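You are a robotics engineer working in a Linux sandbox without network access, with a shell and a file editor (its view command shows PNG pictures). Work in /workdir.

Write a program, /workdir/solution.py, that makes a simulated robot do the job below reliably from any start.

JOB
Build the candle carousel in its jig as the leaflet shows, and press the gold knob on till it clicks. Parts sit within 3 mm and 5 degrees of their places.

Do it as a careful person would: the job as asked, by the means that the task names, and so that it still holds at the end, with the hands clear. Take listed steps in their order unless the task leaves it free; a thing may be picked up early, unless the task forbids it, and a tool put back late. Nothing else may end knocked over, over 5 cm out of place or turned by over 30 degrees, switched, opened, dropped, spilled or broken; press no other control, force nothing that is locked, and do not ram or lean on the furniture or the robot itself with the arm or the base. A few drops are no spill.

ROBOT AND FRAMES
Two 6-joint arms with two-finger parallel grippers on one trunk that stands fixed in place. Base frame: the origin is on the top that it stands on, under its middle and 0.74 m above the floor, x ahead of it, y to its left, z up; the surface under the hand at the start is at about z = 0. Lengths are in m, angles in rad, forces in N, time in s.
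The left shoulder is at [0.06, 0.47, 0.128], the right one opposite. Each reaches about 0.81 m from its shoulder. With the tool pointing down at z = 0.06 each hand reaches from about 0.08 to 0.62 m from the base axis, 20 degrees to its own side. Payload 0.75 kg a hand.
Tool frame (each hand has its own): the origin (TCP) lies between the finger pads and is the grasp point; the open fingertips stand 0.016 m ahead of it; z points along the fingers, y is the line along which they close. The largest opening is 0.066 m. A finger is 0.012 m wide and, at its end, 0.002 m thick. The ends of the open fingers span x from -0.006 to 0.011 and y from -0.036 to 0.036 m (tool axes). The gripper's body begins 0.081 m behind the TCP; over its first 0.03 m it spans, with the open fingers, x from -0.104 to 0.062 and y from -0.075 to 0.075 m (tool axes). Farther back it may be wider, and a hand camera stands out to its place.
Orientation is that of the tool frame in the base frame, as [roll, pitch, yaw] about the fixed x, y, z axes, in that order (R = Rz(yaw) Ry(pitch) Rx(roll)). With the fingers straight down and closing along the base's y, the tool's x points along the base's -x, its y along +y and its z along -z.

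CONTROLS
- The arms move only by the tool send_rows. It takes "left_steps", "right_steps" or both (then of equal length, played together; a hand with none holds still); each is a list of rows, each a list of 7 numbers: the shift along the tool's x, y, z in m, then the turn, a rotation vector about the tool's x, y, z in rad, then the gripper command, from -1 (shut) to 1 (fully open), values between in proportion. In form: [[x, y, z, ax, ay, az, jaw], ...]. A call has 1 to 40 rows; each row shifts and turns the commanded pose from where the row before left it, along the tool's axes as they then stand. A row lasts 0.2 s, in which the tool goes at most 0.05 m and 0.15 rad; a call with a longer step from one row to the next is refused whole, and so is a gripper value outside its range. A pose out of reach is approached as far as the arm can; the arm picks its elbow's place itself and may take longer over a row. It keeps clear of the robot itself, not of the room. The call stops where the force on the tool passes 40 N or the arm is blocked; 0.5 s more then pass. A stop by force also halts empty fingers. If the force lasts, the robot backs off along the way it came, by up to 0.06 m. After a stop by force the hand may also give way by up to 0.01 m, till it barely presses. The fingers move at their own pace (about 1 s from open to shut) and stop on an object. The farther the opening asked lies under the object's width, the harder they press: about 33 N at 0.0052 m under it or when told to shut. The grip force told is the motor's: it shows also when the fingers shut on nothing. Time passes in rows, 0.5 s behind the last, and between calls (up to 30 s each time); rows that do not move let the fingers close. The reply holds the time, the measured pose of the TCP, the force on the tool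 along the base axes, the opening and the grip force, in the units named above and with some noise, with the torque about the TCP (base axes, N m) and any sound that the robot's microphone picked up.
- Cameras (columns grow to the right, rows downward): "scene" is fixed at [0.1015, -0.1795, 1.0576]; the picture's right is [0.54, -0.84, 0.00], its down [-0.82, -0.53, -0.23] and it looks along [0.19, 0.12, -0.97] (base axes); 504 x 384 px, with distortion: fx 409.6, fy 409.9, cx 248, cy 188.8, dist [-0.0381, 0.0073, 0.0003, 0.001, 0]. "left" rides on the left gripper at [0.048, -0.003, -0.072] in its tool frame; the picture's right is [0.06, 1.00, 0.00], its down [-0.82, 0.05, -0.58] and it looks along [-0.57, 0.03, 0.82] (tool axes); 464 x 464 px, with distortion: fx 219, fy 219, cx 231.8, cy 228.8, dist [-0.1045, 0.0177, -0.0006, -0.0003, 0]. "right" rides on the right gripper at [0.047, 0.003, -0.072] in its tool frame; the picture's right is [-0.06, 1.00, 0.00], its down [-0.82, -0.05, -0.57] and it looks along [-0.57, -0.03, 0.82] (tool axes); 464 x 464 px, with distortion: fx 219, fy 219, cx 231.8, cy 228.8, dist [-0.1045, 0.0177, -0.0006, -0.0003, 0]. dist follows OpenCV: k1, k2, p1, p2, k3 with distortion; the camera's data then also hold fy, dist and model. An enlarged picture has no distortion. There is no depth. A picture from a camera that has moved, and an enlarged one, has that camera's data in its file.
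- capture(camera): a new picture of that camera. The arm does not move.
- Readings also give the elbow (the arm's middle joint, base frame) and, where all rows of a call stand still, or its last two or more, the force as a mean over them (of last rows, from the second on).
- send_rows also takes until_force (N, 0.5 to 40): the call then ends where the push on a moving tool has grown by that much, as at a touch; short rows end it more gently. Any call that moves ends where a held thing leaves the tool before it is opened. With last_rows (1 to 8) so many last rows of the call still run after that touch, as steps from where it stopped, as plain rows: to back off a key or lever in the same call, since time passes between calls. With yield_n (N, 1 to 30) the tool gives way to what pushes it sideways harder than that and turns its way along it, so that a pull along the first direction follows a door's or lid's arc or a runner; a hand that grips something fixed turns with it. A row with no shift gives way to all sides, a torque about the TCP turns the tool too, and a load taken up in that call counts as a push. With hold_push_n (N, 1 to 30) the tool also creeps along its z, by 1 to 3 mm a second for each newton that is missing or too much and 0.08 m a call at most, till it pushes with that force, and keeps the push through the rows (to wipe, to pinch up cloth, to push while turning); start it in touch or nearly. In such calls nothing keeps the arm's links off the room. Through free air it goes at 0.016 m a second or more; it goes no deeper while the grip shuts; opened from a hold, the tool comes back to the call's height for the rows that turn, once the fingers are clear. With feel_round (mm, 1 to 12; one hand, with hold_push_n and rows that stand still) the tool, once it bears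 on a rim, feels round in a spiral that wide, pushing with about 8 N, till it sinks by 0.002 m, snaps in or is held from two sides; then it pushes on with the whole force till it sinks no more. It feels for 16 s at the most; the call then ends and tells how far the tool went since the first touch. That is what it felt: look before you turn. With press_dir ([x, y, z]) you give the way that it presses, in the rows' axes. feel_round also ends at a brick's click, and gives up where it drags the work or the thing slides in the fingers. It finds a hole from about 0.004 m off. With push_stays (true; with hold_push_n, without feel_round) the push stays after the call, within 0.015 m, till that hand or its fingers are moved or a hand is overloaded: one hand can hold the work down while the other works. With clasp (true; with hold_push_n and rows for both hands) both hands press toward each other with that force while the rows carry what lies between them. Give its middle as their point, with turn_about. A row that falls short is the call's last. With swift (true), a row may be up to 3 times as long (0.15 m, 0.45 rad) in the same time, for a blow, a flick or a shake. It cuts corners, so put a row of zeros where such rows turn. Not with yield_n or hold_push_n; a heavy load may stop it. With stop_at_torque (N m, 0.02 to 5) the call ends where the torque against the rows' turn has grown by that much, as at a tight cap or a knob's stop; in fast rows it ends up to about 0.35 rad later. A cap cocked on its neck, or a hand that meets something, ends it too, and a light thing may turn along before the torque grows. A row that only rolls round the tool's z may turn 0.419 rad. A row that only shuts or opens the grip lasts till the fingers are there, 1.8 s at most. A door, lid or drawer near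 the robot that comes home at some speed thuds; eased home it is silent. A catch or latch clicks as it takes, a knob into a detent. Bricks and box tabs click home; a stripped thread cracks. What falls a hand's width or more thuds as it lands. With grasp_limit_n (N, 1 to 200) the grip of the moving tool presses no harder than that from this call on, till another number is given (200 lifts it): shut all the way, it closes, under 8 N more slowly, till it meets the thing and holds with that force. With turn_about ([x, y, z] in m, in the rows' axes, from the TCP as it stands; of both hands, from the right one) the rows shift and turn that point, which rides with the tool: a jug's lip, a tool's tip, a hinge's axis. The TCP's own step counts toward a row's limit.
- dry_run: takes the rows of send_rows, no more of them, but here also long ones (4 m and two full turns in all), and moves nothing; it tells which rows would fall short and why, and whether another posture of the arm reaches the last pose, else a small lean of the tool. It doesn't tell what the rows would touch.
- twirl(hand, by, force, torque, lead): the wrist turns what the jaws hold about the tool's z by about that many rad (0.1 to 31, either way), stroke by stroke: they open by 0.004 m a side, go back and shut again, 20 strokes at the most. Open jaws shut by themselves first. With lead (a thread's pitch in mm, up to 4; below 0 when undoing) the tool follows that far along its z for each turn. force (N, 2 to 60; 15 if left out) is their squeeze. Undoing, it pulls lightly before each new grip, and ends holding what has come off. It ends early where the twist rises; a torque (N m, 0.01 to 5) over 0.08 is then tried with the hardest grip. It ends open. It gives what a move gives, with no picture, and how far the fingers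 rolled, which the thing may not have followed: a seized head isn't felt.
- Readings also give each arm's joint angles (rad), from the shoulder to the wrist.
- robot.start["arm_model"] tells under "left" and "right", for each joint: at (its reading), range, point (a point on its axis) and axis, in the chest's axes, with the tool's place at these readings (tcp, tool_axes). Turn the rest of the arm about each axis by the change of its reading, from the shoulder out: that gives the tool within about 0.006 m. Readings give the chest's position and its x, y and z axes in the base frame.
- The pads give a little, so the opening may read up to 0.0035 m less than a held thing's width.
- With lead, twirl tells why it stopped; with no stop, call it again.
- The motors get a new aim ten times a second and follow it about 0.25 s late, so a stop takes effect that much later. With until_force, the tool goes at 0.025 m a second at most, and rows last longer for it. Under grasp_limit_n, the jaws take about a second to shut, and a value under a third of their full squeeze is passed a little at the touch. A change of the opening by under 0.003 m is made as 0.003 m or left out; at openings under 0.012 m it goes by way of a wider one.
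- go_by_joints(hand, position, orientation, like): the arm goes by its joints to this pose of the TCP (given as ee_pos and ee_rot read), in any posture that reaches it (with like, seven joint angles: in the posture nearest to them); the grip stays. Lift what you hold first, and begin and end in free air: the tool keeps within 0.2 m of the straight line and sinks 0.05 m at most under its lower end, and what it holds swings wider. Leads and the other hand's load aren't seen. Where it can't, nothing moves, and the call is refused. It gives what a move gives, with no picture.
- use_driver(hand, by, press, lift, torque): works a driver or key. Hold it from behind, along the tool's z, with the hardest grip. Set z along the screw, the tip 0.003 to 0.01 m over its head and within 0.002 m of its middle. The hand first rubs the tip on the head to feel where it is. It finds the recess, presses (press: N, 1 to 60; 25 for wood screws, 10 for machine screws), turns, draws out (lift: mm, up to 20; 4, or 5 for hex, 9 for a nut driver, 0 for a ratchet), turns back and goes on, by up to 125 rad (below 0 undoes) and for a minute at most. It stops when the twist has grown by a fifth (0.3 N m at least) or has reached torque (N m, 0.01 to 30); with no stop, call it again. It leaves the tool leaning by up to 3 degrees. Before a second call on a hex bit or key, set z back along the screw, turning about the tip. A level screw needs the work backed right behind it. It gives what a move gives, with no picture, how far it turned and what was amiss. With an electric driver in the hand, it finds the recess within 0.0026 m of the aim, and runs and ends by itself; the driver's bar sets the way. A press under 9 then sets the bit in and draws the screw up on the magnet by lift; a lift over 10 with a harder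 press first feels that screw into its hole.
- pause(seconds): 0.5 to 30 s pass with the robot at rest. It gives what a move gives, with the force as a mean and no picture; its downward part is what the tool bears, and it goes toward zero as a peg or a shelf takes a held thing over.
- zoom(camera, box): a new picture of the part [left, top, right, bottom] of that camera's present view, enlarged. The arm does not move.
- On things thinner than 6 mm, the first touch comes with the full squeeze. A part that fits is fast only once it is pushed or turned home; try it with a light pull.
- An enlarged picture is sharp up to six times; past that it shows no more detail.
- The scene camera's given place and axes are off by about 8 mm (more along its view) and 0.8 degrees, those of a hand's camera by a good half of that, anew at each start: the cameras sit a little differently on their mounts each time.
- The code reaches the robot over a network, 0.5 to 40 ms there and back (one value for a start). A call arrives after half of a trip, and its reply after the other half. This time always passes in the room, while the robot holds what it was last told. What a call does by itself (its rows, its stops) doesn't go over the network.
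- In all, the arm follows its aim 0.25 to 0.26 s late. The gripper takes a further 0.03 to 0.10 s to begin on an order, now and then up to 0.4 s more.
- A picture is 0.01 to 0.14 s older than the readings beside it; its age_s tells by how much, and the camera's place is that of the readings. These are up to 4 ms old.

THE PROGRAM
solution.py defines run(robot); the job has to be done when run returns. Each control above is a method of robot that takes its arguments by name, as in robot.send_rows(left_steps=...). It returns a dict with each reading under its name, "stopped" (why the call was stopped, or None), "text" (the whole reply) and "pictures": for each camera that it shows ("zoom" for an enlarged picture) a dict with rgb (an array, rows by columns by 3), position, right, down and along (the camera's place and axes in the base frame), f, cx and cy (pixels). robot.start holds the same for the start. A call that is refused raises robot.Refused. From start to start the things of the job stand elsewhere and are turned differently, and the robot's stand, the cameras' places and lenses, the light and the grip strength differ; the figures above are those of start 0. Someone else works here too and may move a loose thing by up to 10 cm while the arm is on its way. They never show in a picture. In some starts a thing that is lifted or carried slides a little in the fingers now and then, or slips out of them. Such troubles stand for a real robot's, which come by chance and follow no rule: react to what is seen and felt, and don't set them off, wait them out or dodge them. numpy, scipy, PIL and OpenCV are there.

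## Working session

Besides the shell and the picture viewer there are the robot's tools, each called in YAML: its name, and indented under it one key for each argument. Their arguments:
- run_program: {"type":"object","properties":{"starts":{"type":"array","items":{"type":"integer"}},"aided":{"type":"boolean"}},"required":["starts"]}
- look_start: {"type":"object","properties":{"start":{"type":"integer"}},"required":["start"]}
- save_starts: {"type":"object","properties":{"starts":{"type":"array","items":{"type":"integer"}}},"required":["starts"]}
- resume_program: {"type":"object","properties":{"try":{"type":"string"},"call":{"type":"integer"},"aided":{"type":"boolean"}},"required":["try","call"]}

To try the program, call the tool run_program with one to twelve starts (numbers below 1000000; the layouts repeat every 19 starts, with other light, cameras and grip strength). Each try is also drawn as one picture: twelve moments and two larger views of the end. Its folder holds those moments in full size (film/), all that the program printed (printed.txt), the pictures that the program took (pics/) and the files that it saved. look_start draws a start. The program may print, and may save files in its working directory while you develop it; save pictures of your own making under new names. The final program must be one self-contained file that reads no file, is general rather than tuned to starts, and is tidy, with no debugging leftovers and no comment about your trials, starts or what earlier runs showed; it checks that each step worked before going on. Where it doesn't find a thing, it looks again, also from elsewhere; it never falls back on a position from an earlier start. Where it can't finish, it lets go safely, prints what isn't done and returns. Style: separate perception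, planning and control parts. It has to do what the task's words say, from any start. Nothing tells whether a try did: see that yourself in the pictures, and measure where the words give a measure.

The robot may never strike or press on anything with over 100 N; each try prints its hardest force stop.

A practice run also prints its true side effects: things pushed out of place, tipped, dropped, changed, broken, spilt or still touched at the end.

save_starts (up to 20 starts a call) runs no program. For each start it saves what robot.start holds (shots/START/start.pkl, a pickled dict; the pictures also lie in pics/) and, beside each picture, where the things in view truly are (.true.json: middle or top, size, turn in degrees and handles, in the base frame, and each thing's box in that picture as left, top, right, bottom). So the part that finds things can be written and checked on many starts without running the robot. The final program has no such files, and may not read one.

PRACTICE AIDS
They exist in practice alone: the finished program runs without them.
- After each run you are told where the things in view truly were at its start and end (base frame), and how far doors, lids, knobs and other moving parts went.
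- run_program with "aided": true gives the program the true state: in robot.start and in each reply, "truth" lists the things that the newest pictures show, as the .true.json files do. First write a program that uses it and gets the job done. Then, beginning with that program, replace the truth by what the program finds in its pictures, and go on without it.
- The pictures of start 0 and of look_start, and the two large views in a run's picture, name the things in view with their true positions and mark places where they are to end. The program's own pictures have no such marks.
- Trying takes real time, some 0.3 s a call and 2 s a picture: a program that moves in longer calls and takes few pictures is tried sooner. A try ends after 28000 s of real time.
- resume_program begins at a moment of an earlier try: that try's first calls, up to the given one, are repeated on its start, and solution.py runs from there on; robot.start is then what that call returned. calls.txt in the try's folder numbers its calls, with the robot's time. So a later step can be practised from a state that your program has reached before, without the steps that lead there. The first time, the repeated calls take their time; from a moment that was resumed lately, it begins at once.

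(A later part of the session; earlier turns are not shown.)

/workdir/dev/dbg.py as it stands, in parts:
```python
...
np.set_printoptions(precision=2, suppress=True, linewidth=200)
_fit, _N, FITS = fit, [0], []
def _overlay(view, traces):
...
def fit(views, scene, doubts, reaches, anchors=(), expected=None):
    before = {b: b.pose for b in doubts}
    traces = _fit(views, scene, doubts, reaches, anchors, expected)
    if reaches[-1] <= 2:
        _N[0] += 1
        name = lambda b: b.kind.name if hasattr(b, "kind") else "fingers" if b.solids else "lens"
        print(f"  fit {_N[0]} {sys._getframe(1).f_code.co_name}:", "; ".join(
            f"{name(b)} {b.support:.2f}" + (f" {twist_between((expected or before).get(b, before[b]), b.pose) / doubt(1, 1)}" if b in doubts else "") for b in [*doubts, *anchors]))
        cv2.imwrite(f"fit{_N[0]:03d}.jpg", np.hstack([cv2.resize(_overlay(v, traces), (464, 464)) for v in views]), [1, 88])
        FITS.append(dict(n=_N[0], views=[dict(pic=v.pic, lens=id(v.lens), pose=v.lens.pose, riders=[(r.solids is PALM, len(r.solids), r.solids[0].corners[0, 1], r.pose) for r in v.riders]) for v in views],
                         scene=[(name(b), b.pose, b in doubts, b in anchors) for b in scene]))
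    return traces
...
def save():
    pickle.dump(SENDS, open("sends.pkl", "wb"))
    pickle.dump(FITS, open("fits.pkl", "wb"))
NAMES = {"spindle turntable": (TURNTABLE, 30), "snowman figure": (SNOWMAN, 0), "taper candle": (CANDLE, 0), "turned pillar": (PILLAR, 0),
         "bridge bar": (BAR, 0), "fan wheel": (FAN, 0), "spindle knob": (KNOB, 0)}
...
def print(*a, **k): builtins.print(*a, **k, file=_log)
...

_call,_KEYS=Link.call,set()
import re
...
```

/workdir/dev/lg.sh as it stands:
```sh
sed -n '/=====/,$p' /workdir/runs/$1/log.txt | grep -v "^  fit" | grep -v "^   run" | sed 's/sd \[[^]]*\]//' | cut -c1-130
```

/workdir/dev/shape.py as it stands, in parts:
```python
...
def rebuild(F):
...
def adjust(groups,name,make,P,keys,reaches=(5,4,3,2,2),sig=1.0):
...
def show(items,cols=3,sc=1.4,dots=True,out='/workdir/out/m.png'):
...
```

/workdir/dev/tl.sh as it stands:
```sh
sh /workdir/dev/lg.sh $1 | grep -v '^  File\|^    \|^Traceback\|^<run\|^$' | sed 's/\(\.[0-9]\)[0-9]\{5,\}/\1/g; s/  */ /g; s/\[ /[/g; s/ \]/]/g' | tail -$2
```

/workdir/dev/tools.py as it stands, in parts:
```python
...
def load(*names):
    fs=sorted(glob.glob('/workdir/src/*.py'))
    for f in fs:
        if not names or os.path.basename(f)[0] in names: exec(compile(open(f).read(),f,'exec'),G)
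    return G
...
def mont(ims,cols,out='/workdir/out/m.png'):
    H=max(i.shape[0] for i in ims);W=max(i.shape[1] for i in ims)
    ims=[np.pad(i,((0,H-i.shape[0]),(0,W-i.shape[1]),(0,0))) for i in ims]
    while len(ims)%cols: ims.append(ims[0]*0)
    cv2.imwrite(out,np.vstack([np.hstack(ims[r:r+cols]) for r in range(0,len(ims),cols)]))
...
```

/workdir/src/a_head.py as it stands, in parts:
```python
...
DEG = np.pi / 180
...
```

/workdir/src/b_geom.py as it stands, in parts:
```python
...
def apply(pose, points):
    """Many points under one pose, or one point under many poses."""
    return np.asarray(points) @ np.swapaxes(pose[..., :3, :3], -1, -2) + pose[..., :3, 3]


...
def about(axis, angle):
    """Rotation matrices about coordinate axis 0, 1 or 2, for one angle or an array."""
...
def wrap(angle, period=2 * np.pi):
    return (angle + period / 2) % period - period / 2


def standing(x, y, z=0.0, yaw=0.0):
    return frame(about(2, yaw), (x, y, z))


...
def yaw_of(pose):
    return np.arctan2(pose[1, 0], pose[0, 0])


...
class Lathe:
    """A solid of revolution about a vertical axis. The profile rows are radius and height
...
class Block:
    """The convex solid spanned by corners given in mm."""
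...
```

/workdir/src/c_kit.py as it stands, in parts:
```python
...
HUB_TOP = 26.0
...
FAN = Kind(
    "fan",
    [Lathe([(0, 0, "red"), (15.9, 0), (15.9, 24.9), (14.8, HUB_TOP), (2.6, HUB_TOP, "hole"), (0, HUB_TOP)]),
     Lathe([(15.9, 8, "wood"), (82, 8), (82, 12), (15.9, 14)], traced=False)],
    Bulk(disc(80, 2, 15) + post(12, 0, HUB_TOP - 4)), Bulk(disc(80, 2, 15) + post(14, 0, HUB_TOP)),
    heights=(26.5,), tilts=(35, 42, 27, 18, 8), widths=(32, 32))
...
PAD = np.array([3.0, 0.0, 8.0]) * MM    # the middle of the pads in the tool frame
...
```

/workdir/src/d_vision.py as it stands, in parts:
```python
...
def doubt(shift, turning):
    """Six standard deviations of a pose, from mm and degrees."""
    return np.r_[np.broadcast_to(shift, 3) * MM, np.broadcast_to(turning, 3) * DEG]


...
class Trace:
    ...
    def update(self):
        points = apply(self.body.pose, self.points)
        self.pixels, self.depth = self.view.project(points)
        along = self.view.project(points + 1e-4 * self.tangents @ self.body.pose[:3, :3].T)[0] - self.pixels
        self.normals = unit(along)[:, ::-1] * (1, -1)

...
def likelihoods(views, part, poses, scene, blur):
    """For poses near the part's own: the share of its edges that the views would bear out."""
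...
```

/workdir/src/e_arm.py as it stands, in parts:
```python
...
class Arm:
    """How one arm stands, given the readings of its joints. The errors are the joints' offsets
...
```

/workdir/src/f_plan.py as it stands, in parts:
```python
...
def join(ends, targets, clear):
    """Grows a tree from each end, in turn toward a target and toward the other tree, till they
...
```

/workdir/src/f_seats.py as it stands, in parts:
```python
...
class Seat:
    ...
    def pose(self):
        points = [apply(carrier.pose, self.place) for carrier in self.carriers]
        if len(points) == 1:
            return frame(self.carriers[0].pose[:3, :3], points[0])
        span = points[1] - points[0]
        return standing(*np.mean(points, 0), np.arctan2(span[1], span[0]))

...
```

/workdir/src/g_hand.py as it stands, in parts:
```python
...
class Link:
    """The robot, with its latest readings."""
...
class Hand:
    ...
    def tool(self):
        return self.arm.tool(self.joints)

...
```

```bash
cd /workdir; python3 - <<'E'
s=open('dev/dbg.py').read()
i=s.index('_call,_KEYS=')
s=s[:i]+'''_call=Link.call
def _c(self,name,**a):
    r=_call(self,name,**a)
    if r.get("heard"): print("HEARD",r["heard"])
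    return r
Link.call=_c
'''
s=s.replace("FITS.append(dict(n=_N[0]","_dump(dict(n=_N[0]").replace("_fit, _N, FITS = fit, [0], []","_fit, _N = fit, [0]\ndef _dump(d):\n    pickle.dump(d, open(f'fit{d[\"n\"]:03d}.pkl', 'wb'))")
s=s.replace('    pickle.dump(FITS, open("fits.pkl", "wb"))\n','')
s=s.replace("dict(pic=v.pic,","dict(pic={k: (cv2.imencode('.png', x)[1] if k == 'rgb' else x) for k, x in v.pic.items()},")
open('dev/dbg.py','w').write(s)
E
sed -i 's/grep -v "^  fit"/grep -av "^  fit\\|^TEXT"/' dev/lg.sh
rm -rf runs/0[01]* 2>/dev/null; rm -f runs/02*/fits.pkl.bak; du -sh runs
for s in 2 11; do echo "== $s"; sh dev/tl.sh 023_start$s 24; done
```

```text
11G	runs
== 2
===== knob right 34.9 20.2 Seat 1144.7
reached [-0.22 0.21 -0.85 -0.16 -0.19 -0.11]
gripped knob right 0.0185
watch [1.49 1.85 41.39] lean [0.01 -0.21] [2.37 41.39] 0.68 [-1.3, -3.0, -0.4] 0.0185
watch [-0.07 -0.95 11.95] lean [0.07 0.3] [0.95 11.95] 0.71 [0.4, -0.3, 2.9] 0.0185
watch [0.23 0.8 12.39] lean [0.01 0.15] [0.83 12.39] 0.69 [0.1, 0.5, 1.5] 0.0185
enter 10.0
watch [0.26 -0.62 6.01] lean [0.39 0.19] [0.67 6.01] 0.65 [-0.4, 0.8, 2.9] 0.0185
press 8.0 [0.5 1.1 9.5] [1.99 0.88 0.73]
press 11.4 [1.7 2.6 12.9] [0.48 -0.82 0.32]
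press 13.0 [1.2 3.1 14.5] [0.24 -0.92 0.22]
press 13.0 [0.1 1.5 14.5] [-0.37 -1.41 -0.37]
press 13.5 [-0.3 -3.6 15.] [-0.72 -1.92 -0.49]
press 16.3 [-0.8 -3.1 17.8] [-0.6 -1.65 -0.63]
press 16.6 [-1.4 -5. 18.1] [-0.34 -0.74 -1.01]
press 19.6 [-1.4 -5.5 21.1] [-0.24 -0.77 -1.55]
press 20.9 [-2.2 -4.9 22.4] [-0.37 -0.58 -1.84]
press 22.4 [-3.3 -6.3 23.9] [-0.42 -0.34 -1.9]
press 26.1 [-2.4 -5.1 27.6] [-0.19 -0.41 -2.01]
press 28.7 [-0.8 -4.4 30.2] [-0.19 -0.21 -2.11]
press 32.9 [0.2 -2.4 34.4] [0.01 -0.01 -2.11]
watch [0.4 -0.26 -0.09] lean [0.55 1.24] [0.47 -0.09] 0.70 [0.2, -2.4, 34.4] 0.0185
!!!!! send_rows was refused: row 1 steps farther than a row can; nothing moved
hand.relax()
== 11
watch [0.11 -0.21 -0.1] lean [-0.16 0.19] [0.24 -0.1] 0.93 [0.1, 0.1, 5.2] 0.0307
watch [-0.18 -0.15 -0.09] lean [-0.35 -0.62] [0.23 -0.09] 0.91 [-0.4, 0.2, -3.6] 0.0538
===== knob right 35.0 20.2 Seat 1216.2
reached [0.3 0.6 0.47 0.09 -0.07 0.15]
gripped knob right 0.0186
watch [-2.16 0.66 34.64] lean [-0.02 0.1] [2.26 34.64] 0.68 [-1.0, -0.7, 1.6] 0.0186
watch [0.34 0.14 12.99] lean [-0.13 0.35] [0.37 12.99] 0.73 [1.2, 0.5, 1.7] 0.0186
enter 10.0
watch [0.46 -0.11 6.74] lean [-0.18 0.23] [0.47 6.74] 0.68 [-0.3, 0.6, 2.3] 0.0186
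press 10.3 [2.5 0.6 12.] [0.54 1.14 2.11]
press 11.0 [1.3 1.3 12.7] [-0.37 -0.21 1.82]
press 14.3 [1.2 1.3 16.] [-0.16 0.13 1.72]
press 15.4 [0.4 0.5 17.1] [-0.29 -0.62 0.62]
press 16.3 [0.9 0.7 18.] [-0.3 -0.72 0.32]
press 17.7 [-0.8 -1.5 19.4] [-0.51 -1.03 0.22]
press 20.7 [0. -0.6 22.4] [-0.51 -1.03 0.22]
press 24.3 [-0.6 -1.7 26.] [-0.39 -1.05 0.13]
press 22.9 [-2.2 -3.6 24.6] [-0.26 -0.98 -0.05]
press 25.6 [-2.1 -2.8 27.3] [-0.35 -0.78 -0.15]
press 27.2 [-3.2 -4.5 28.9] [-0.36 -0.7 -0.25]
press 30.5 [-3.2 -3.8 32.3] [-0.28 -0.69 -0.26]
watch [0.36 -0.49 1.15] lean [0.57 0.69] [0.61 1.15] 0.71 [-3.2, -3.8, 32.3] 0.0186
!!!!! send_rows was refused: row 1 steps farther than a row can; nothing moved
hand.relax()
```

```bash
cd /workdir; for s in 2 11 15 0 18; do echo $s; grep -a -A1 "heard" runs/023_start$s/log.txt | cut -c1-100; done; grep -a "^  fit" runs/023_start0/log.txt | tail -14 | cut -c1-60; cat dev/fm.py
```

```text
2
TEXT send_rows {'heard'} ['heard: snap'] None None
press 13.0 [ 0.1  1.5 14.5] [-0.37 -1.41 -0.37]
11
TEXT send_rows {'heard'} ['heard: snap'] None None
press 15.400000000000002 [ 0.4  0.5 17.1] [-0.29 -0.62  0.62]
15
TEXT send_rows {'heard'} ['heard: snap'] None None
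press 12.9 [-0.1 -1.3 14.8] [-0.37 -0.26  0.5 ]
0
18
  fit 158 observe: fan 0.51 [2.36 3.47 2.37 4.06 1.21 0.  ]
  fit 159 observe: fan 0.41 [-0.11 -1.09  2.53 -1.05  0.55 -
  fit 160 observe: fan 0.48 [-0.98 -2.    0.89 -1.39  0.79 -
  fit 161 observe: fan 0.47 [-0.43 -0.54  0.05 -0.27  0.39 -
  fit 162 observe: fan 0.46 [0.34 0.28 0.34 0.47 0.25 0.01];
  fit 163 observe: fan 0.35 [-2.22 -2.54  1.19  2.1  -0.43  
  fit 164 observe: fan 0.44 [ 0.78 -0.52 -0.31 -4.53  0.71 -
  fit 165 observe: fan 0.47 [-0.31 -0.47  0.12 -0.94  0.03  
  fit 166 observe: fan 0.49 [ 1.25  2.19 -0.87 -1.28  0.11 -
  fit 167 observe: fan 0.67 [ 0.5   0.58 -0.12 -2.78  0.52  
  fit 168 observe: fan 0.62 [-0.84 -2.1   0.38 -1.08  0.18  
  fit 169 observe: fan 0.62 [ 0.13 -0.07 -0.18  0.22 -0.36 -
  fit 170 observe: fan 0.78 [ 0.66  1.05 -0.98 -4.64  1.34  
  fit 171 observe: fan 0.73 [-0.23 -0.85  0.37 -2.88  0.95  
import sys,cv2,numpy as np
run=sys.argv[1]; ims=[cv2.imread(f'/workdir/runs/{run}/fit{int(n):03d}.jpg') for n in sys.argv[2:]]
W=max(i.shape[1] for i in ims)
cv2.imwrite('/workdir/out/m.png',np.vstack([np.pad(i,((0,0),(0,W-i.shape[1]),(0,0))) for i in ims]))
```

```bash
cd /workdir; python3 dev/fm.py 023_start0 161 163 170
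```

```text
(no output)
```

View /workdir/out/m.png

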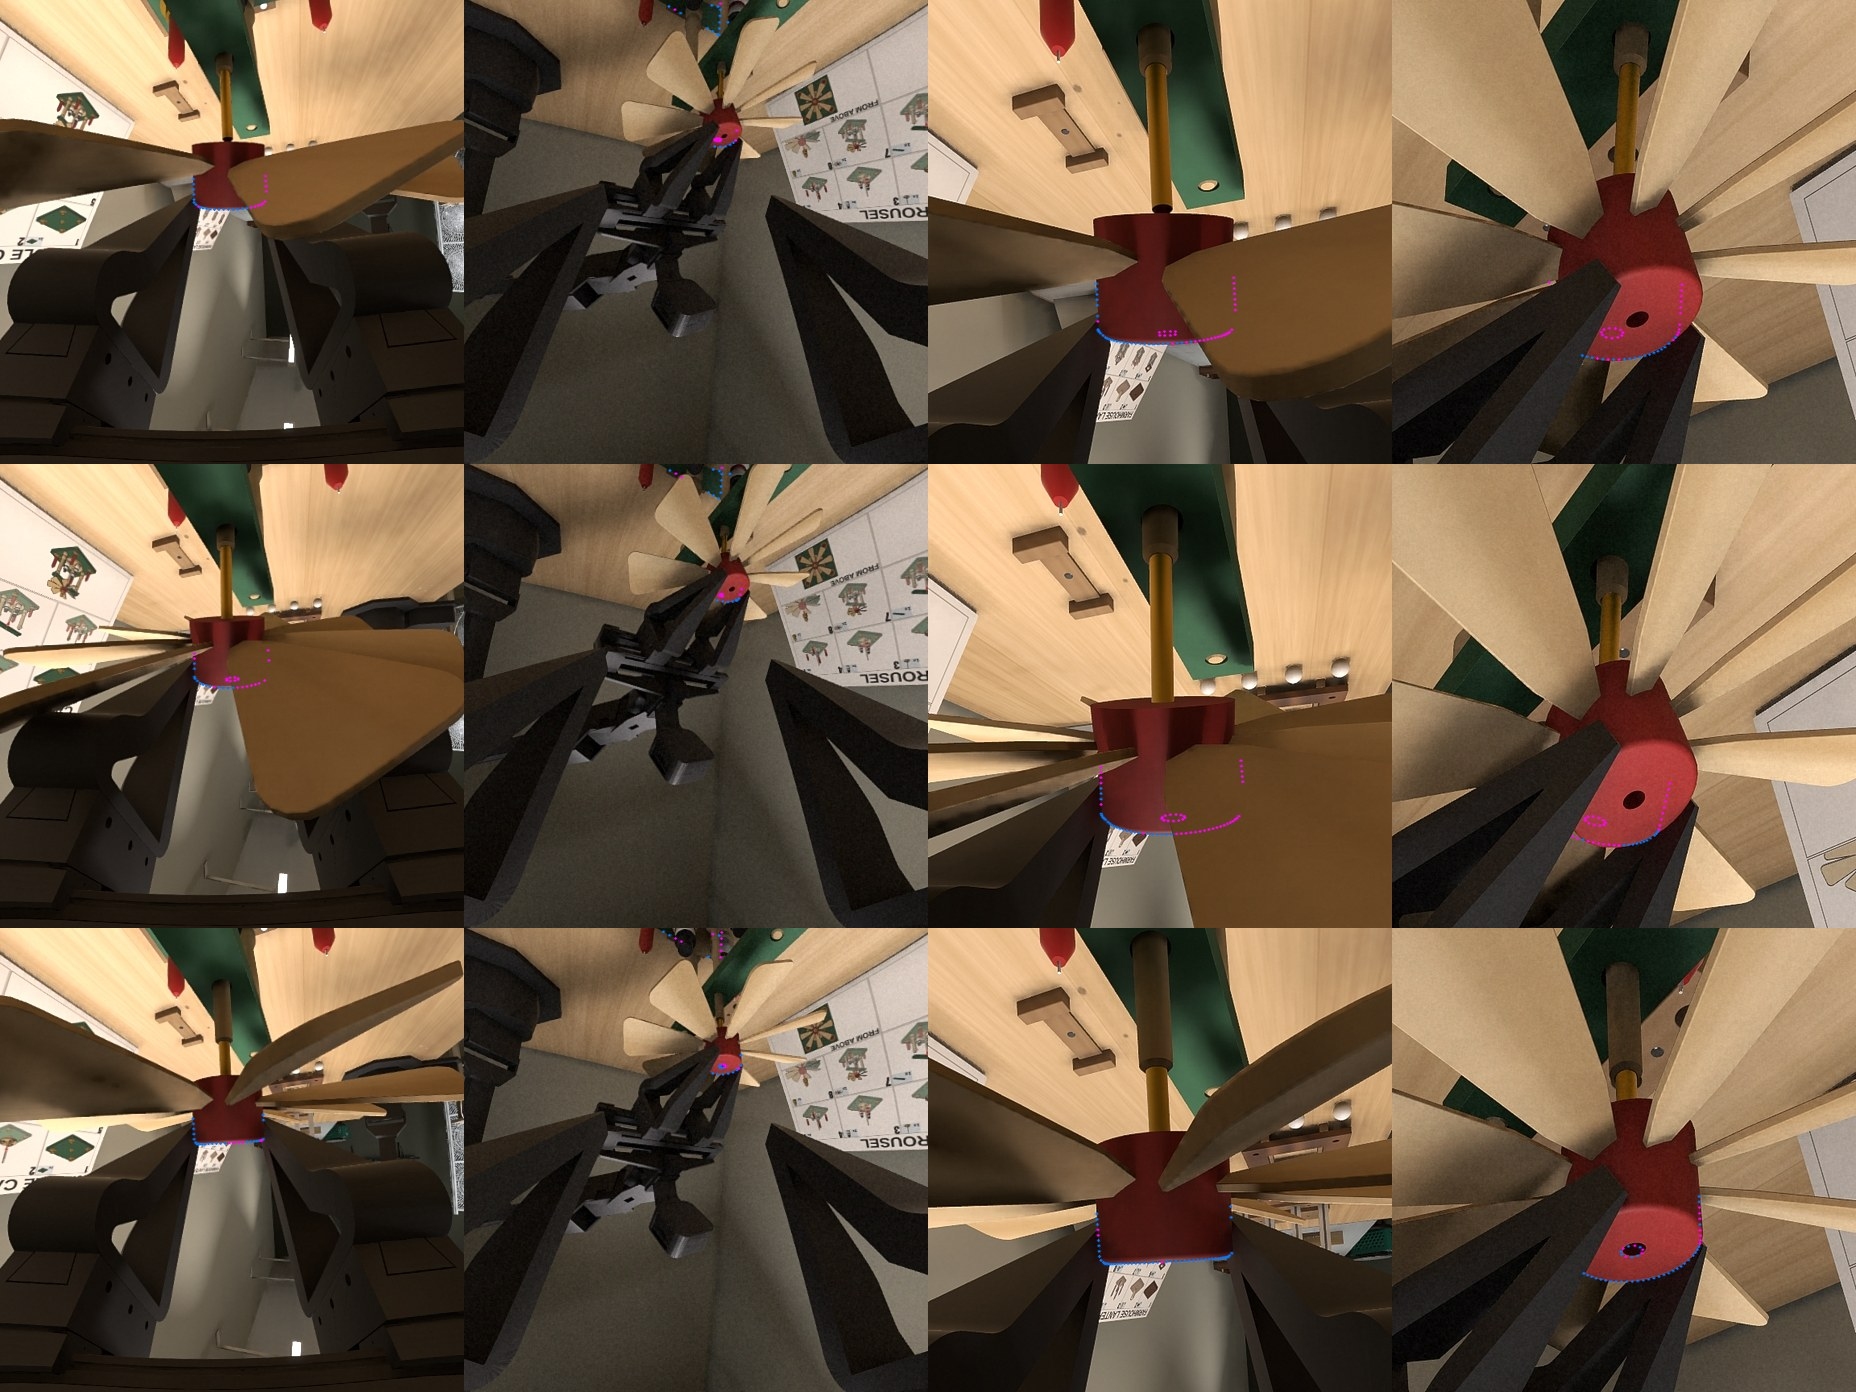

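```bash
cd /workdir; cat dev/shape.py | head -80; cat > dev/z1.py <<'E'
from tools import *
globals().update(load())
ims=[]
for run in ('023_start2','023_start11','023_start15'):
    F=pickle.load(open(f'/workdir/runs/{run}/fits.pkl','rb'))
    keep=[f for f in F if any(n=='fan' and d for n,p,d,a in f['scene'])]
    pickle.dump(keep,open(f'/workdir/out/fan_{run}.pkl','wb')); print(run,[(f['n'],len(f['views'])) for f in keep])
    ims+= [v['pic']['rgb'][...,::-1] for v in keep[0]['views'][1:2]]
    del F
mont(ims,3)
E
cd dev; python3 z1.py
```

```text
"""shape bundle adjustment from fits.pkl"""
from tools import *
from scipy.spatial import cKDTree
g=load(); globals().update(g)
KINDS={k.name:k for k in (BASE,TURNTABLE,SNOWMAN,CANDLE,PILLAR,BAR,FAN,KNOB,RACK,LEAFLET)}
def rebuild(F):
    lenses={}; views=[]
    for v in F['views']:
        L=lenses.setdefault(v['lens'],Body([],v['pose']))
        R=[Body(PALM if palm else [FOREARM_BLOCK] if n==1 else fingers(round((c/MM+0.13)*2*4)/4),pose) for palm,n,c,pose in v['riders']]
        views.append(View(v['pic'],L,R))
    scene=[];free=[];anch=[]
    for name,pose,d,a in F['scene']:
        if name not in KINDS: continue
        p=Part(KINDS[name],pose); scene.append(p)
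        if d: free.append(p)
        if a: anch.append(p)
    return views,scene,free,anch
def groups_of(runs,name,pick=lambda F,views,free:True):
    out=[]
    for run in runs:
        for F in pickle.load(open(f'/workdir/runs/{run}/fits.pkl','rb')):
            views,scene,free,anch=rebuild(F)
            if not any(p.kind.name==name for p in free+anch) or not pick(F,views,free): continue
            doubts={}
            for p in free:
                doubts[p]=doubt((3,3,.3 if abs(p.pose[2,3])<.002 and not anch else 3),.2 if abs(p.pose[2,3])<.002 and not anch else 2)
            for v in views: doubts[v.lens]=doubt(1,.25) if anch else doubt(.5,.15)
            exp={b:b.pose for b in doubts}
            for p in free:
                if abs(p.pose[2,3])<.002 and not anch: exp[p]=standing(*p.pose[:2,3],0,yaw_of(p.pose))
            out.append(dict(views=views,scene=scene,doubts=doubts,anch=anch,exp=exp,tag=f"{run}:{F['n']}"))
    return out
def adjust(groups,name,make,P,keys,reaches=(5,4,3,2,2),sig=1.0):
    for reach in reaches:
        A=np.eye(len(keys))/sig**2;b=np.zeros(len(keys))
        sol=make(P); per=[make({**P,k:P[k]+1e-3}) for k in keys]; sup=[]
        for G_ in groups:
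            views,scene,doubts=G_['views'],G_['scene'],G_['doubts']
            for bd in scene:
                if bd.kind.name==name: bd.solids=sol
            trs=fit(views,scene,doubts,(reach,),G_['anch'],G_['exp']); G_['traces']=trs
            sup+=[bd.support for bd in [*doubts,*G_['anch']] if bd.solids is sol]
            free=list(doubts); n=6*len(free); H=np.zeros((n+len(keys),)*2); h=np.zeros(n+len(keys))
            for i,f in enumerate(free):
                H[6*i:6*i+6,6*i:6*i+6]=np.diag(doubts[f]**-2.); h[6*i:6*i+6]=doubts[f]**-2.*twist_between(f.pose,G_['exp'][f])
            for t in trs:
                miss,slope,pts=t.misses(); w=t.weight/(1+(miss/(reach/2.5))**2)**2
                J=np.zeros((len(miss),len(h)))
                for f,sg in((t.body,1),(t.view.lens,-1)):
                    if f in doubts: i=free.index(f);J[:,6*i:6*i+6]=sg*np.c_[slope,np.cross(pts-f.pose[:3,3],slope)]
                if t.body.solids is sol:
                    eye=apply(inverse(t.body.pose),t.view.eye); sp=5*max(np.linalg.norm(eye),.08)/t.view.focal[0]
                    E=lambda S:np.vstack([s.edges(eye,sp)[0] for s in S if s.traced])
                    p0=E(sol); p0=p0[cKDTree(p0).query(t.points)[1]]
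                    for j,S in enumerate(per):
                        p1=E(S); d=p1[cKDTree(p1).query(p0)[1]]-p0; d[np.linalg.norm(d,axis=1)>2e-5]=0
                        J[:,n+j]=((d@t.body.pose[:3,:3].T)*slope).sum(1)/1e-3
                H+=J.T@(J*w[:,None]);h+=J.T@(w*miss)
            K=np.linalg.solve(H[:n,:n],H[:n,n:]).T
            A+=H[n:,n:]-K@H[:n,n:]; b+=h[n:]-K@h[:n]
        d=np.linalg.solve(A,b)
        for k,x in zip(keys,d): P[k]+=x
        print(f'reach {reach} support {np.mean(sup):.2f}',flush=True)
    sd=np.sqrt(np.diag(np.linalg.inv(A)))
    print(' '.join(f'{k}={P[k]:.2f}({s:.2f})' for k,s in zip(keys,sd)))
def show(items,cols=3,sc=1.4,dots=True,out='/workdir/out/m.png'):
    ims=[]
    for G_,i in items:
        v=G_['views'][i]; im=cv2.resize(v.rgb.astype(np.uint8)[...,::-1],None,fx=sc,fy=sc,interpolation=cv2.INTER_CUBIC).copy()
        im=(255*(im/255.)**.7).astype(np.uint8)
        for t in G_.get('traces',[]) if dots else []:
            if t.view is v:
                t.update()
                for p,o in zip(t.pixels,t.met()&(t.weight>.1)): cv2.circle(im,tuple(int(x) for x in ((p+.5)*sc-.5)*16),13,(255,120,0) if o else (255,0,255),-1,cv2.LINE_AA,4)
        cv2.putText(im,G_['tag'],(3,14),0,.45,(255,255,255)); ims.append(im)
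    mont(ims,cols,out)
023_start2 [(155, 2), (156, 2), (157, 2), (158, 2), (159, 4), (160, 4), (161, 4), (162, 4), (163, 4)]
023_start11 [(161, 2), (162, 2), (163, 2), (164, 2), (165, 4), (166, 4), (167, 4), (168, 4), (169, 4), (170, 4)]
023_start15 [(164, 2), (165, 2), (166, 2), (167, 2), (168, 4), (169, 4), (170, 4), (171, 4), (172, 4), (173, 4)]
```

View /workdir/out/m.png

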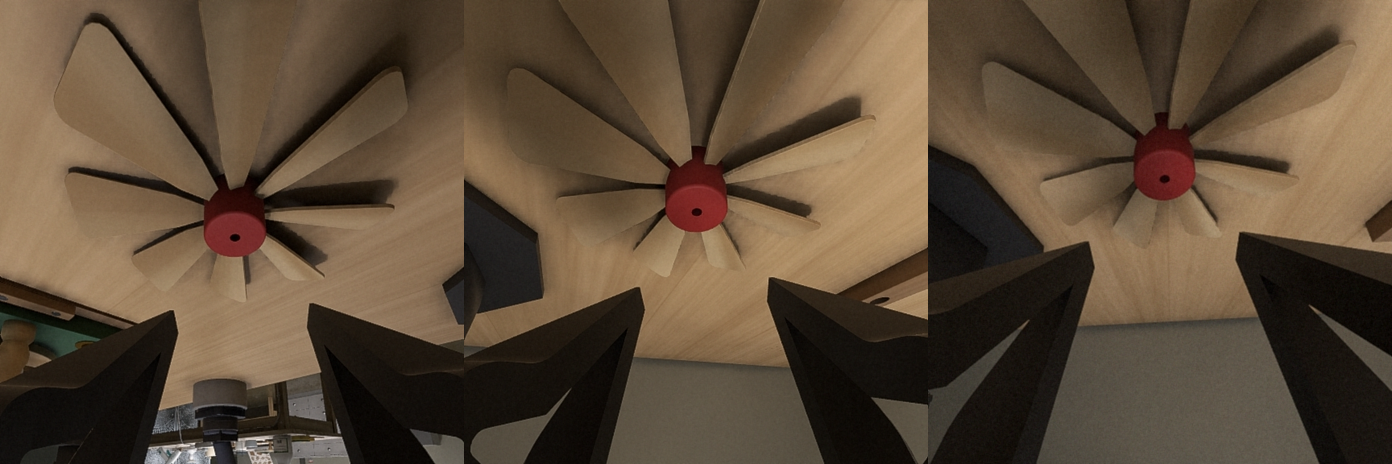

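```bash
cd /workdir/dev; cat > z2.py <<'E'
from shape import *
def make(P):
    R,pit,z,t=P['R'],P['pit']*DEG,P['z'],P['t']
    w=lambda r:P['w0']+(P['w1']-P['w0'])*(r-16)/(75-16)
    outline=[(15,w(15)),(R-5,w(R-5)),(R-P['c'],w(R-5)-P['d']),(R,w(R-5)-5)]
    pts=np.array([(r,s*y,h) for r,y in outline for s in(1,-1) for h in(-t/2,t/2)])@about(0,pit).T+(0,P['y'],z)
    return [Lathe([(0,0,"red"),(15.9,0),(15.9,24.9),(14.8,HUB_TOP),(2.6,HUB_TOP,"hole"),(0,HUB_TOP)])]+[Block(pts@about(2,k*45*DEG).T,"wood") for k in range(8)]
P=dict(R=82,pit=25,z=9,t=2,w0=5,w1=18,c=1.4,d=1.4,y=0.)
Gs=[]
for run in ('023_start2','023_start11','023_start15'):
    for F in pickle.load(open(f'/workdir/out/fan_{run}.pkl','rb'))[:6]:
        views,scene,free,anch=rebuild(F); fan=[p for p in free if p.kind is FAN][0]
        doubts={fan:doubt((1,1,.3),(.3,.3,5)) if abs(fan.pose[2,3])<.003 else doubt(1,(1,1,5))}
        for v in views: doubts[v.lens]=doubt(.5,.15)
        Gs.append(dict(views=views,scene=scene,doubts=doubts,anch=anch,fan=fan,tag=f"{run}:{F['n']}"))
if __name__=='__main__':
  for pit in(25,-25):
    P['pit']=pit; out=[]
    for G_ in Gs[::3]:
        fan=G_['fan']; fan.solids=make(P); p0=fan.pose; sc=[]
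        for yaw in np.arange(0,45,3)*DEG:
            fan.pose=p0@standing(0,0,0,yaw); sc.append(likelihoods(G_['views'][:2],fan,fan.pose[None],G_['scene'],2.)[0])
        fan.pose=p0; out.append((max(sc),np.mean(sc),np.argmax(sc)*3))
    print(pit,np.array(out).T)
E
python3 z2.py
```

```text
25 [[ 0.18  0.39  0.17  0.24  0.16  0.33]
 [ 0.07  0.1   0.07  0.07  0.07  0.08]
 [15.    0.   12.   42.   15.    0.  ]]
-25 [[ 0.24  0.13  0.2   0.08  0.23  0.11]
 [ 0.07  0.07  0.05  0.05  0.06  0.06]
 [24.   24.   24.    9.   24.   24.  ]]
```

```bash
cd /workdir/dev; cat > z3.py <<'E'
from z2 import *
for G_ in Gs:
    fan=G_['fan']; fan.solids=make(P); p0=fan.pose; sc=[]
    for yaw in np.arange(0,45,1.5)*DEG:
        fan.pose=p0@standing(0,0,0,yaw); sc.append(likelihoods(G_['views'],fan,fan.pose[None],G_['scene'],2.)[0])
    fan.pose=p0@standing(0,0,0,np.argmax(sc)*1.5*DEG); G_['exp']={b:b.pose for b in G_['doubts']}; print(round(max(sc),2),round(yaw_of(fan.pose)/DEG%45),end='; ')
adjust(Gs,'fan',make,P,['R','pit','z','w0','w1','y'],(12,10,8,6),sig=3)
adjust(Gs,'fan',make,P,list(P),(5,4,3,2),sig=2)
show([(Gs[0],1),(Gs[3],1),(Gs[4],2),(Gs[4],3),(Gs[10],2),(Gs[10],3)],3,1.2)
E
python3 z3.py
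```

```text
0.19 16; 0.18 11; 0.18 13; 0.39 44; 0.4 8; 0.37 9; 0.17 13; 0.2 8; 0.23 6; 0.24 41; 0.33 30; 0.34 30; 0.16 38; 0.17 37; 0.19 35; 0.33 22; 0.34 3; 0.35 2; reach 12 support 0.23
reach 10 support 0.27
reach 8 support 0.42
reach 6 support 0.44
R=81.86(0.05) pit=25.05(0.03) z=9.42(0.01) w0=4.74(0.01) w1=16.28(0.02) y=-0.32(0.02)
reach 5 support 0.45
reach 4 support 0.47
reach 3 support 0.48
reach 2 support 0.46
R=81.98(0.06) pit=24.96(0.04) z=9.48(0.01) t=1.80(0.01) w0=5.22(0.02) w1=15.96(0.02) c=1.55(0.23) d=2.34(0.22) y=-0.29(0.03)
```

View /workdir/out/m.png

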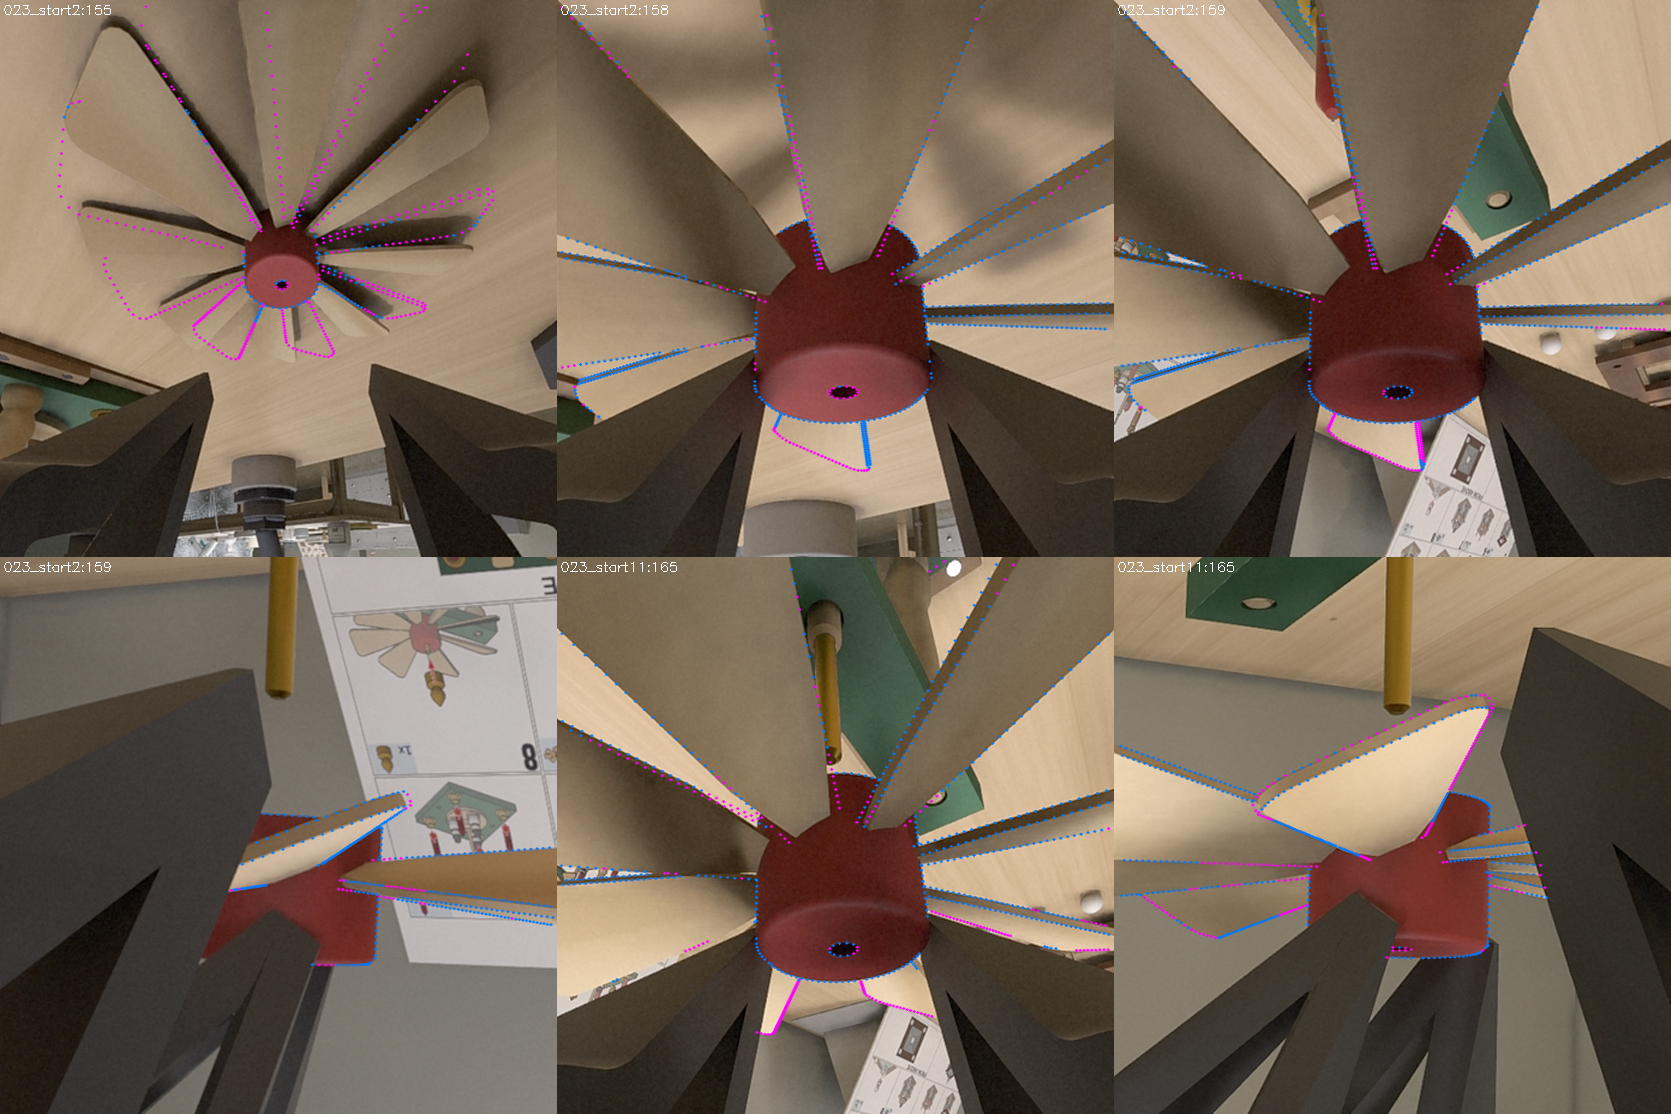

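```bash
cd /workdir/dev; cat > z3.py <<'E'
from z2 import *
P.update(R=82,pit=25,z=9.5,t=2,w0=5.6,w1=16,c=1.5,d=2,y=0)
truth={'2':44,'11':44,'15':23}
for G_ in Gs:
    fan=G_['fan']; fan.solids=make(P); p0=fan.pose; sc=[]; p0=p0@standing(0,0,0,-yaw_of(p0))
    Y=np.arange(0,45,1.5)
    for yaw in Y*DEG:
        fan.pose=p0@standing(0,0,0,yaw); sc.append([likelihoods(G_['views'],fan,fan.pose[None],G_['scene'],b)[0] for b in (1.,2.)])
    sc=np.array(sc); b=sc.argmax(0); far=np.abs(wrap(Y-Y[b[0]],45))>4
    print(G_['tag'],Y[b],sc.max(0),sc[far].max(0))
    fan.pose=p0@standing(0,0,0,Y[b[0]]*DEG); G_['exp']={b:b.pose for b in G_['doubts']}
adjust(Gs,'fan',make,P,list(P),(5,4,3,2,2),sig=2)
show([(Gs[0],1),(Gs[7],1),(Gs[16],2),(Gs[16],3)],4,.9)
E
python3 z3.py
```

```text
023_start2:155 [13.5 13.5] [0.12 0.18] [0.1  0.15]
023_start2:156 [12. 12.] [0.13 0.17] [0.12 0.16]
023_start2:157 [9. 9.] [0.15 0.19] [0.13 0.17]
023_start2:158 [0. 0.] [0.41 0.45] [0.14 0.17]
023_start2:159 [10.5 10.5] [0.37 0.44] [0.21 0.26]
023_start2:160 [10.5 10.5] [0.46 0.48] [0.2  0.23]
023_start11:161 [7.5 7.5] [0.14 0.17] [0.12 0.17]
023_start11:162 [10.5 10.5] [0.15 0.19] [0.11 0.15]
023_start11:163 [6.  7.5] [0.16 0.19] [0.14 0.18]
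023_start11:164 [43.5 43.5] [0.29 0.29] [0.13 0.14]
023_start11:165 [30. 30.] [0.4  0.43] [0.14 0.16]
023_start11:166 [30. 30.] [0.38 0.42] [0.14 0.15]
023_start15:164 [30. 30.] [0.12 0.16] [0.11 0.15]
023_start15:165 [39. 39.] [0.13 0.18] [0.09 0.15]
023_start15:166 [24. 36.] [0.14 0.19] [0.14 0.19]
023_start15:167 [22.5 22.5] [0.38 0.41] [0.12 0.12]
023_start15:168 [3. 3.] [0.45 0.45] [0.14 0.18]
023_start15:169 [3. 3.] [0.42 0.44] [0.18 0.2 ]
reach 5 support 0.44
reach 4 support 0.48
reach 3 support 0.48
reach 2 support 0.46
reach 2 support 0.46
R=81.98(0.06) pit=24.95(0.04) z=9.51(0.01) t=1.79(0.01) w0=5.45(0.02) w1=15.79(0.02) c=1.57(0.19) d=2.09(0.17) y=-0.07(0.03)
```

```bash
cd /workdir; cat > dev/st.py <<'E'
import sys,glob,re
for d in sorted(glob.glob(f'/workdir/runs/{sys.argv[1]}_start*')):
    out=[];cur=None
    for l in open(d+'/log.txt',errors='ignore'):
        if l.startswith('====='): w=l.split(); cur=[w[1][:2]+w[2][0].upper()+('*' if 'Spot' in l else ''),0,'']; out.append(cur)
        elif cur and l.startswith('watch'): cur[1]+=1
        elif cur and l.startswith('slid'): cur[2]+='s'
        elif l.startswith('!!!!!'): out.append(['['+l[6:].strip()[:int(sys.argv[2]) if sys.argv[2:] else 45]+']','',''])
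        elif l.startswith(('DONE','CPU','Traceback')): out.append([l.strip()[:40],'',''])
    print(d.split('_start')[1],' '.join(f'{a}{b}{c}' for a,b,c in out))
E
python3 dev/st.py 023; sh dev/tl.sh 023_start12 16;  sh dev/tl.sh 023_start7 14
```

```text
0 tuL6 snR6 snR5 snR6 caR6 caR5 caR5 caR5 piR5 piR9 baL29 faR13ss [the fan doesn't go in] Traceback (most recent call last):
11 knR*5 tuR6 snR5 snL5 snR5 caR8 caR5 caR8 caR6 piR5 piR7 baL*5 baR14s faR6 knR4 [send_rows was refused: row 1 steps farther th]
12 knR*5 tuR6 snL5 snR6 snL5 caR9s caR7 caR6 caR5 piR9s piL7 baL9
15 knR*5 tuR5 snR9 snR5 snR5 caR8 caR5 caR9 caR7 piR6 piL8 baL*5 baR11 faR6 knR6s DONE
18 tuR5 snL5 snR5 snL5 caR6 caR5 caR5 caR5 piR6 piR6 baL13 faR0 [the right arm was stopped: stopped in row 9 (]
2 knL*5 tuR5 snL5 snR5 snL10 caR6 caR6 caR7 caR6 piR7 piL9 baL11 faR5 knR5 [send_rows was refused: row 1 steps farther th]
7 knR*5 tuL0 [the turntable isn't where it was] tuL5 snR6 snL6 snR5 caR6 caR7 caR6 caR5 piR5 piL10 baL20
9 knL*5 tuL5 snR9 snL5 snR7 caR8 caR9 caR10s caR6 piL7 piL7 baL10
watch [0.06 -0.44 -0.11] lean [-0.18 -0.06] [0.44 -0.11] 0.80 [0.2, 1.5, 4.5] 0.0165
watch [0.35 0.24 -0.27] lean [-0.18 0.08] [0.43 -0.27] 0.85 [3.1, -4.0, -2.3] 0.0435
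===== bar left 30.0 20.4 Seat 981.6
reached [-0.98 -0.52 0.64 0.03 -0.04 -0.23]
gripped bar left 0.0257
watch [4.29 -2.21 76.65] lean [0.51 -0.05] [5.86 76.69] 0.75 [-2.6, 3.6, -1.8] 0.0257
watch [-0.6 0.76 61.08] lean [0.23 -0.03] [1.02 61.11] 0.71 [4.6, -7.0, 2.2] 0.0257
enter 56.0
watch [-0.57 0.83 51.95] lean [0.45 -0.02] [1.22 51.97] 0.91 [5.7, -6.9, 2.0] 0.0257
watch [-0.01 -1.59 22.53] lean [0.13 0.18] [1.75 22.75] 0.90 [3.9, -5.9, 0.2] 0.0257
watch [1.52 -0.8 24.39] lean [0.03 0.21] [1.84 24.65] 0.86 [2.4, -5.2, 0.7] 0.0257
watch [0.36 0.31 22.28] lean [-0.05 0.41] [0.53 22.79] 0.90 [4.2, -7.2, 1.1] 0.0257
enter 20.0
watch [-0.59 -0.73 15.09] lean [-0.36 0.42] [1.46 15.61] 0.87 [3.1, -3.7, 1.3] 0.0257
watch [-1.56 -1.97 15.89] lean [-0.26 0.15] [3.13 16.07] 0.85 [-0.3, 0.6, -2.4] 0.0257
watch [-0.27 -0.57 18.94] lean [-0.1 0.5] [0.75 19.56] 0.87 [4.1, -6.5, 3.8] 0.0257
enter 20.0
watch [0.74 -1.51 16.17] lean [0. -0.] [1.9 16.18] 0.83 [3.8, -7.1, 0.9] 0.0254
watch [0.8 -1.81 15.44] lean [0.05 0.14] [2.03 15.62] 0.84 [3.7, -5.9, 0.9] 0.0254
watch [0.4 0.2 20.44] lean [0.04 0.52] [0.65 21.07] 0.84 [4.9, -5.6, 6.6] 0.0254
watch [-0.17 0.4 22.93] lean [-0.03 0.06] [0.43 23.01] 0.84 [6.6, -8.4, 1.2] 0.0254
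enter 20.0
watch [0.12 -0.34 16.34] lean [-0.14 0.39] [0.42 16.81] 0.84 [4.3, -6.0, 0.8] 0.0254
watch [-0.27 -1.36 14.94] lean [-0.18 0.46] [1.46 15.51] 0.84 [4.5, -6.1, 1.6] 0.0254
watch [0.21 0.4 20.5] lean [-0.4 0.51] [0.49 21.13] 0.84 [5.3, -6.5, 3.9] 0.0254
watch [0.35 -0.16 20.48] lean [0.01 -0.44] [0.47 21.03] 0.83 [5.9, -9.0, 1.7] 0.0254
enter 20.0
watch [-0.13 -1.02 15.59] lean [-0. -0.45] [1.27 16.14] 0.85 [5.6, -8.4, 1.0] 0.0254
watch [-0.23 -1.39 15.41] lean [-0.1 -0.24] [1.64 15.71] 0.84 [5.2, -7.4, 1.5] 0.0254
watch [0.66 0.56 20.42] lean [-0.22 0.4] [0.98 20.92] 0.84 [4.8, -5.8, 8.2] 0.0254
```

```bash
cd /workdir/dev; cat > z4.py <<'E'
from tools import *
globals().update(load('a','b','c','e'))
np.set_printoptions(precision=1)
for run in ('023_start0','023_start2'):
    S=pickle.load(open(f'/workdir/runs/{run}/sends.pkl','rb')); S=[s for s in S if s['held']=='bar']
    A=Arm(S[0]['side']); print(run,S[0]['side'],S[-3]['q'])
    for s in S[4:28]:
        T=A.tool(s['q']);T0=A.tool(s['q0'])
        print(s['by'][:5].ljust(5),len(s['cmds']),'dq',(s['q']-s['q0'])*1e3,'lag0',(s['q0']-s['c0'])*1e3,'lag',(s['q']-s['c'])*1e3,'pad',(apply(T,PAD)-apply(A.tool(S[-3]['q']),PAD))*1e3,s['f'][2])
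E
python3 z4.py | sed 's/  */ /g; s/\[ /[/g; s/ \]/]/g'
```

```text
Traceback (most recent call last):
  File "/workdir/dev/z4.py", line 2, in <module>
    globals().update(load('a','b','c','e'))
                     ~~~~^^^^^^^^^^^^^^^^^
  File "/workdir/dev/tools.py", line 6, in load
    if not names or os.path.basename(f)[0] in names: exec(compile(open(f).read(),f,'exec'),G)
                                                     ~~~~^^^^^^^^^^^^^^^^^^^^^^^^^^^^^^^^^^^^
  File "/workdir/src/e_arm.py", line 41, in <module>
    class Arm:
  File "/workdir/src/e_arm.py", line 45, in Arm
    DOUBT = np.r_[np.array([1.5, 1, 1, 3, 2.5, 3]) * DEG, doubt((4, 4, 1.5), (0.5, 0.5, 0.1)), doubt((4, 4, 8), 0.5)]
                                                          ^^^^^
NameError: name 'doubt' is not defined
```

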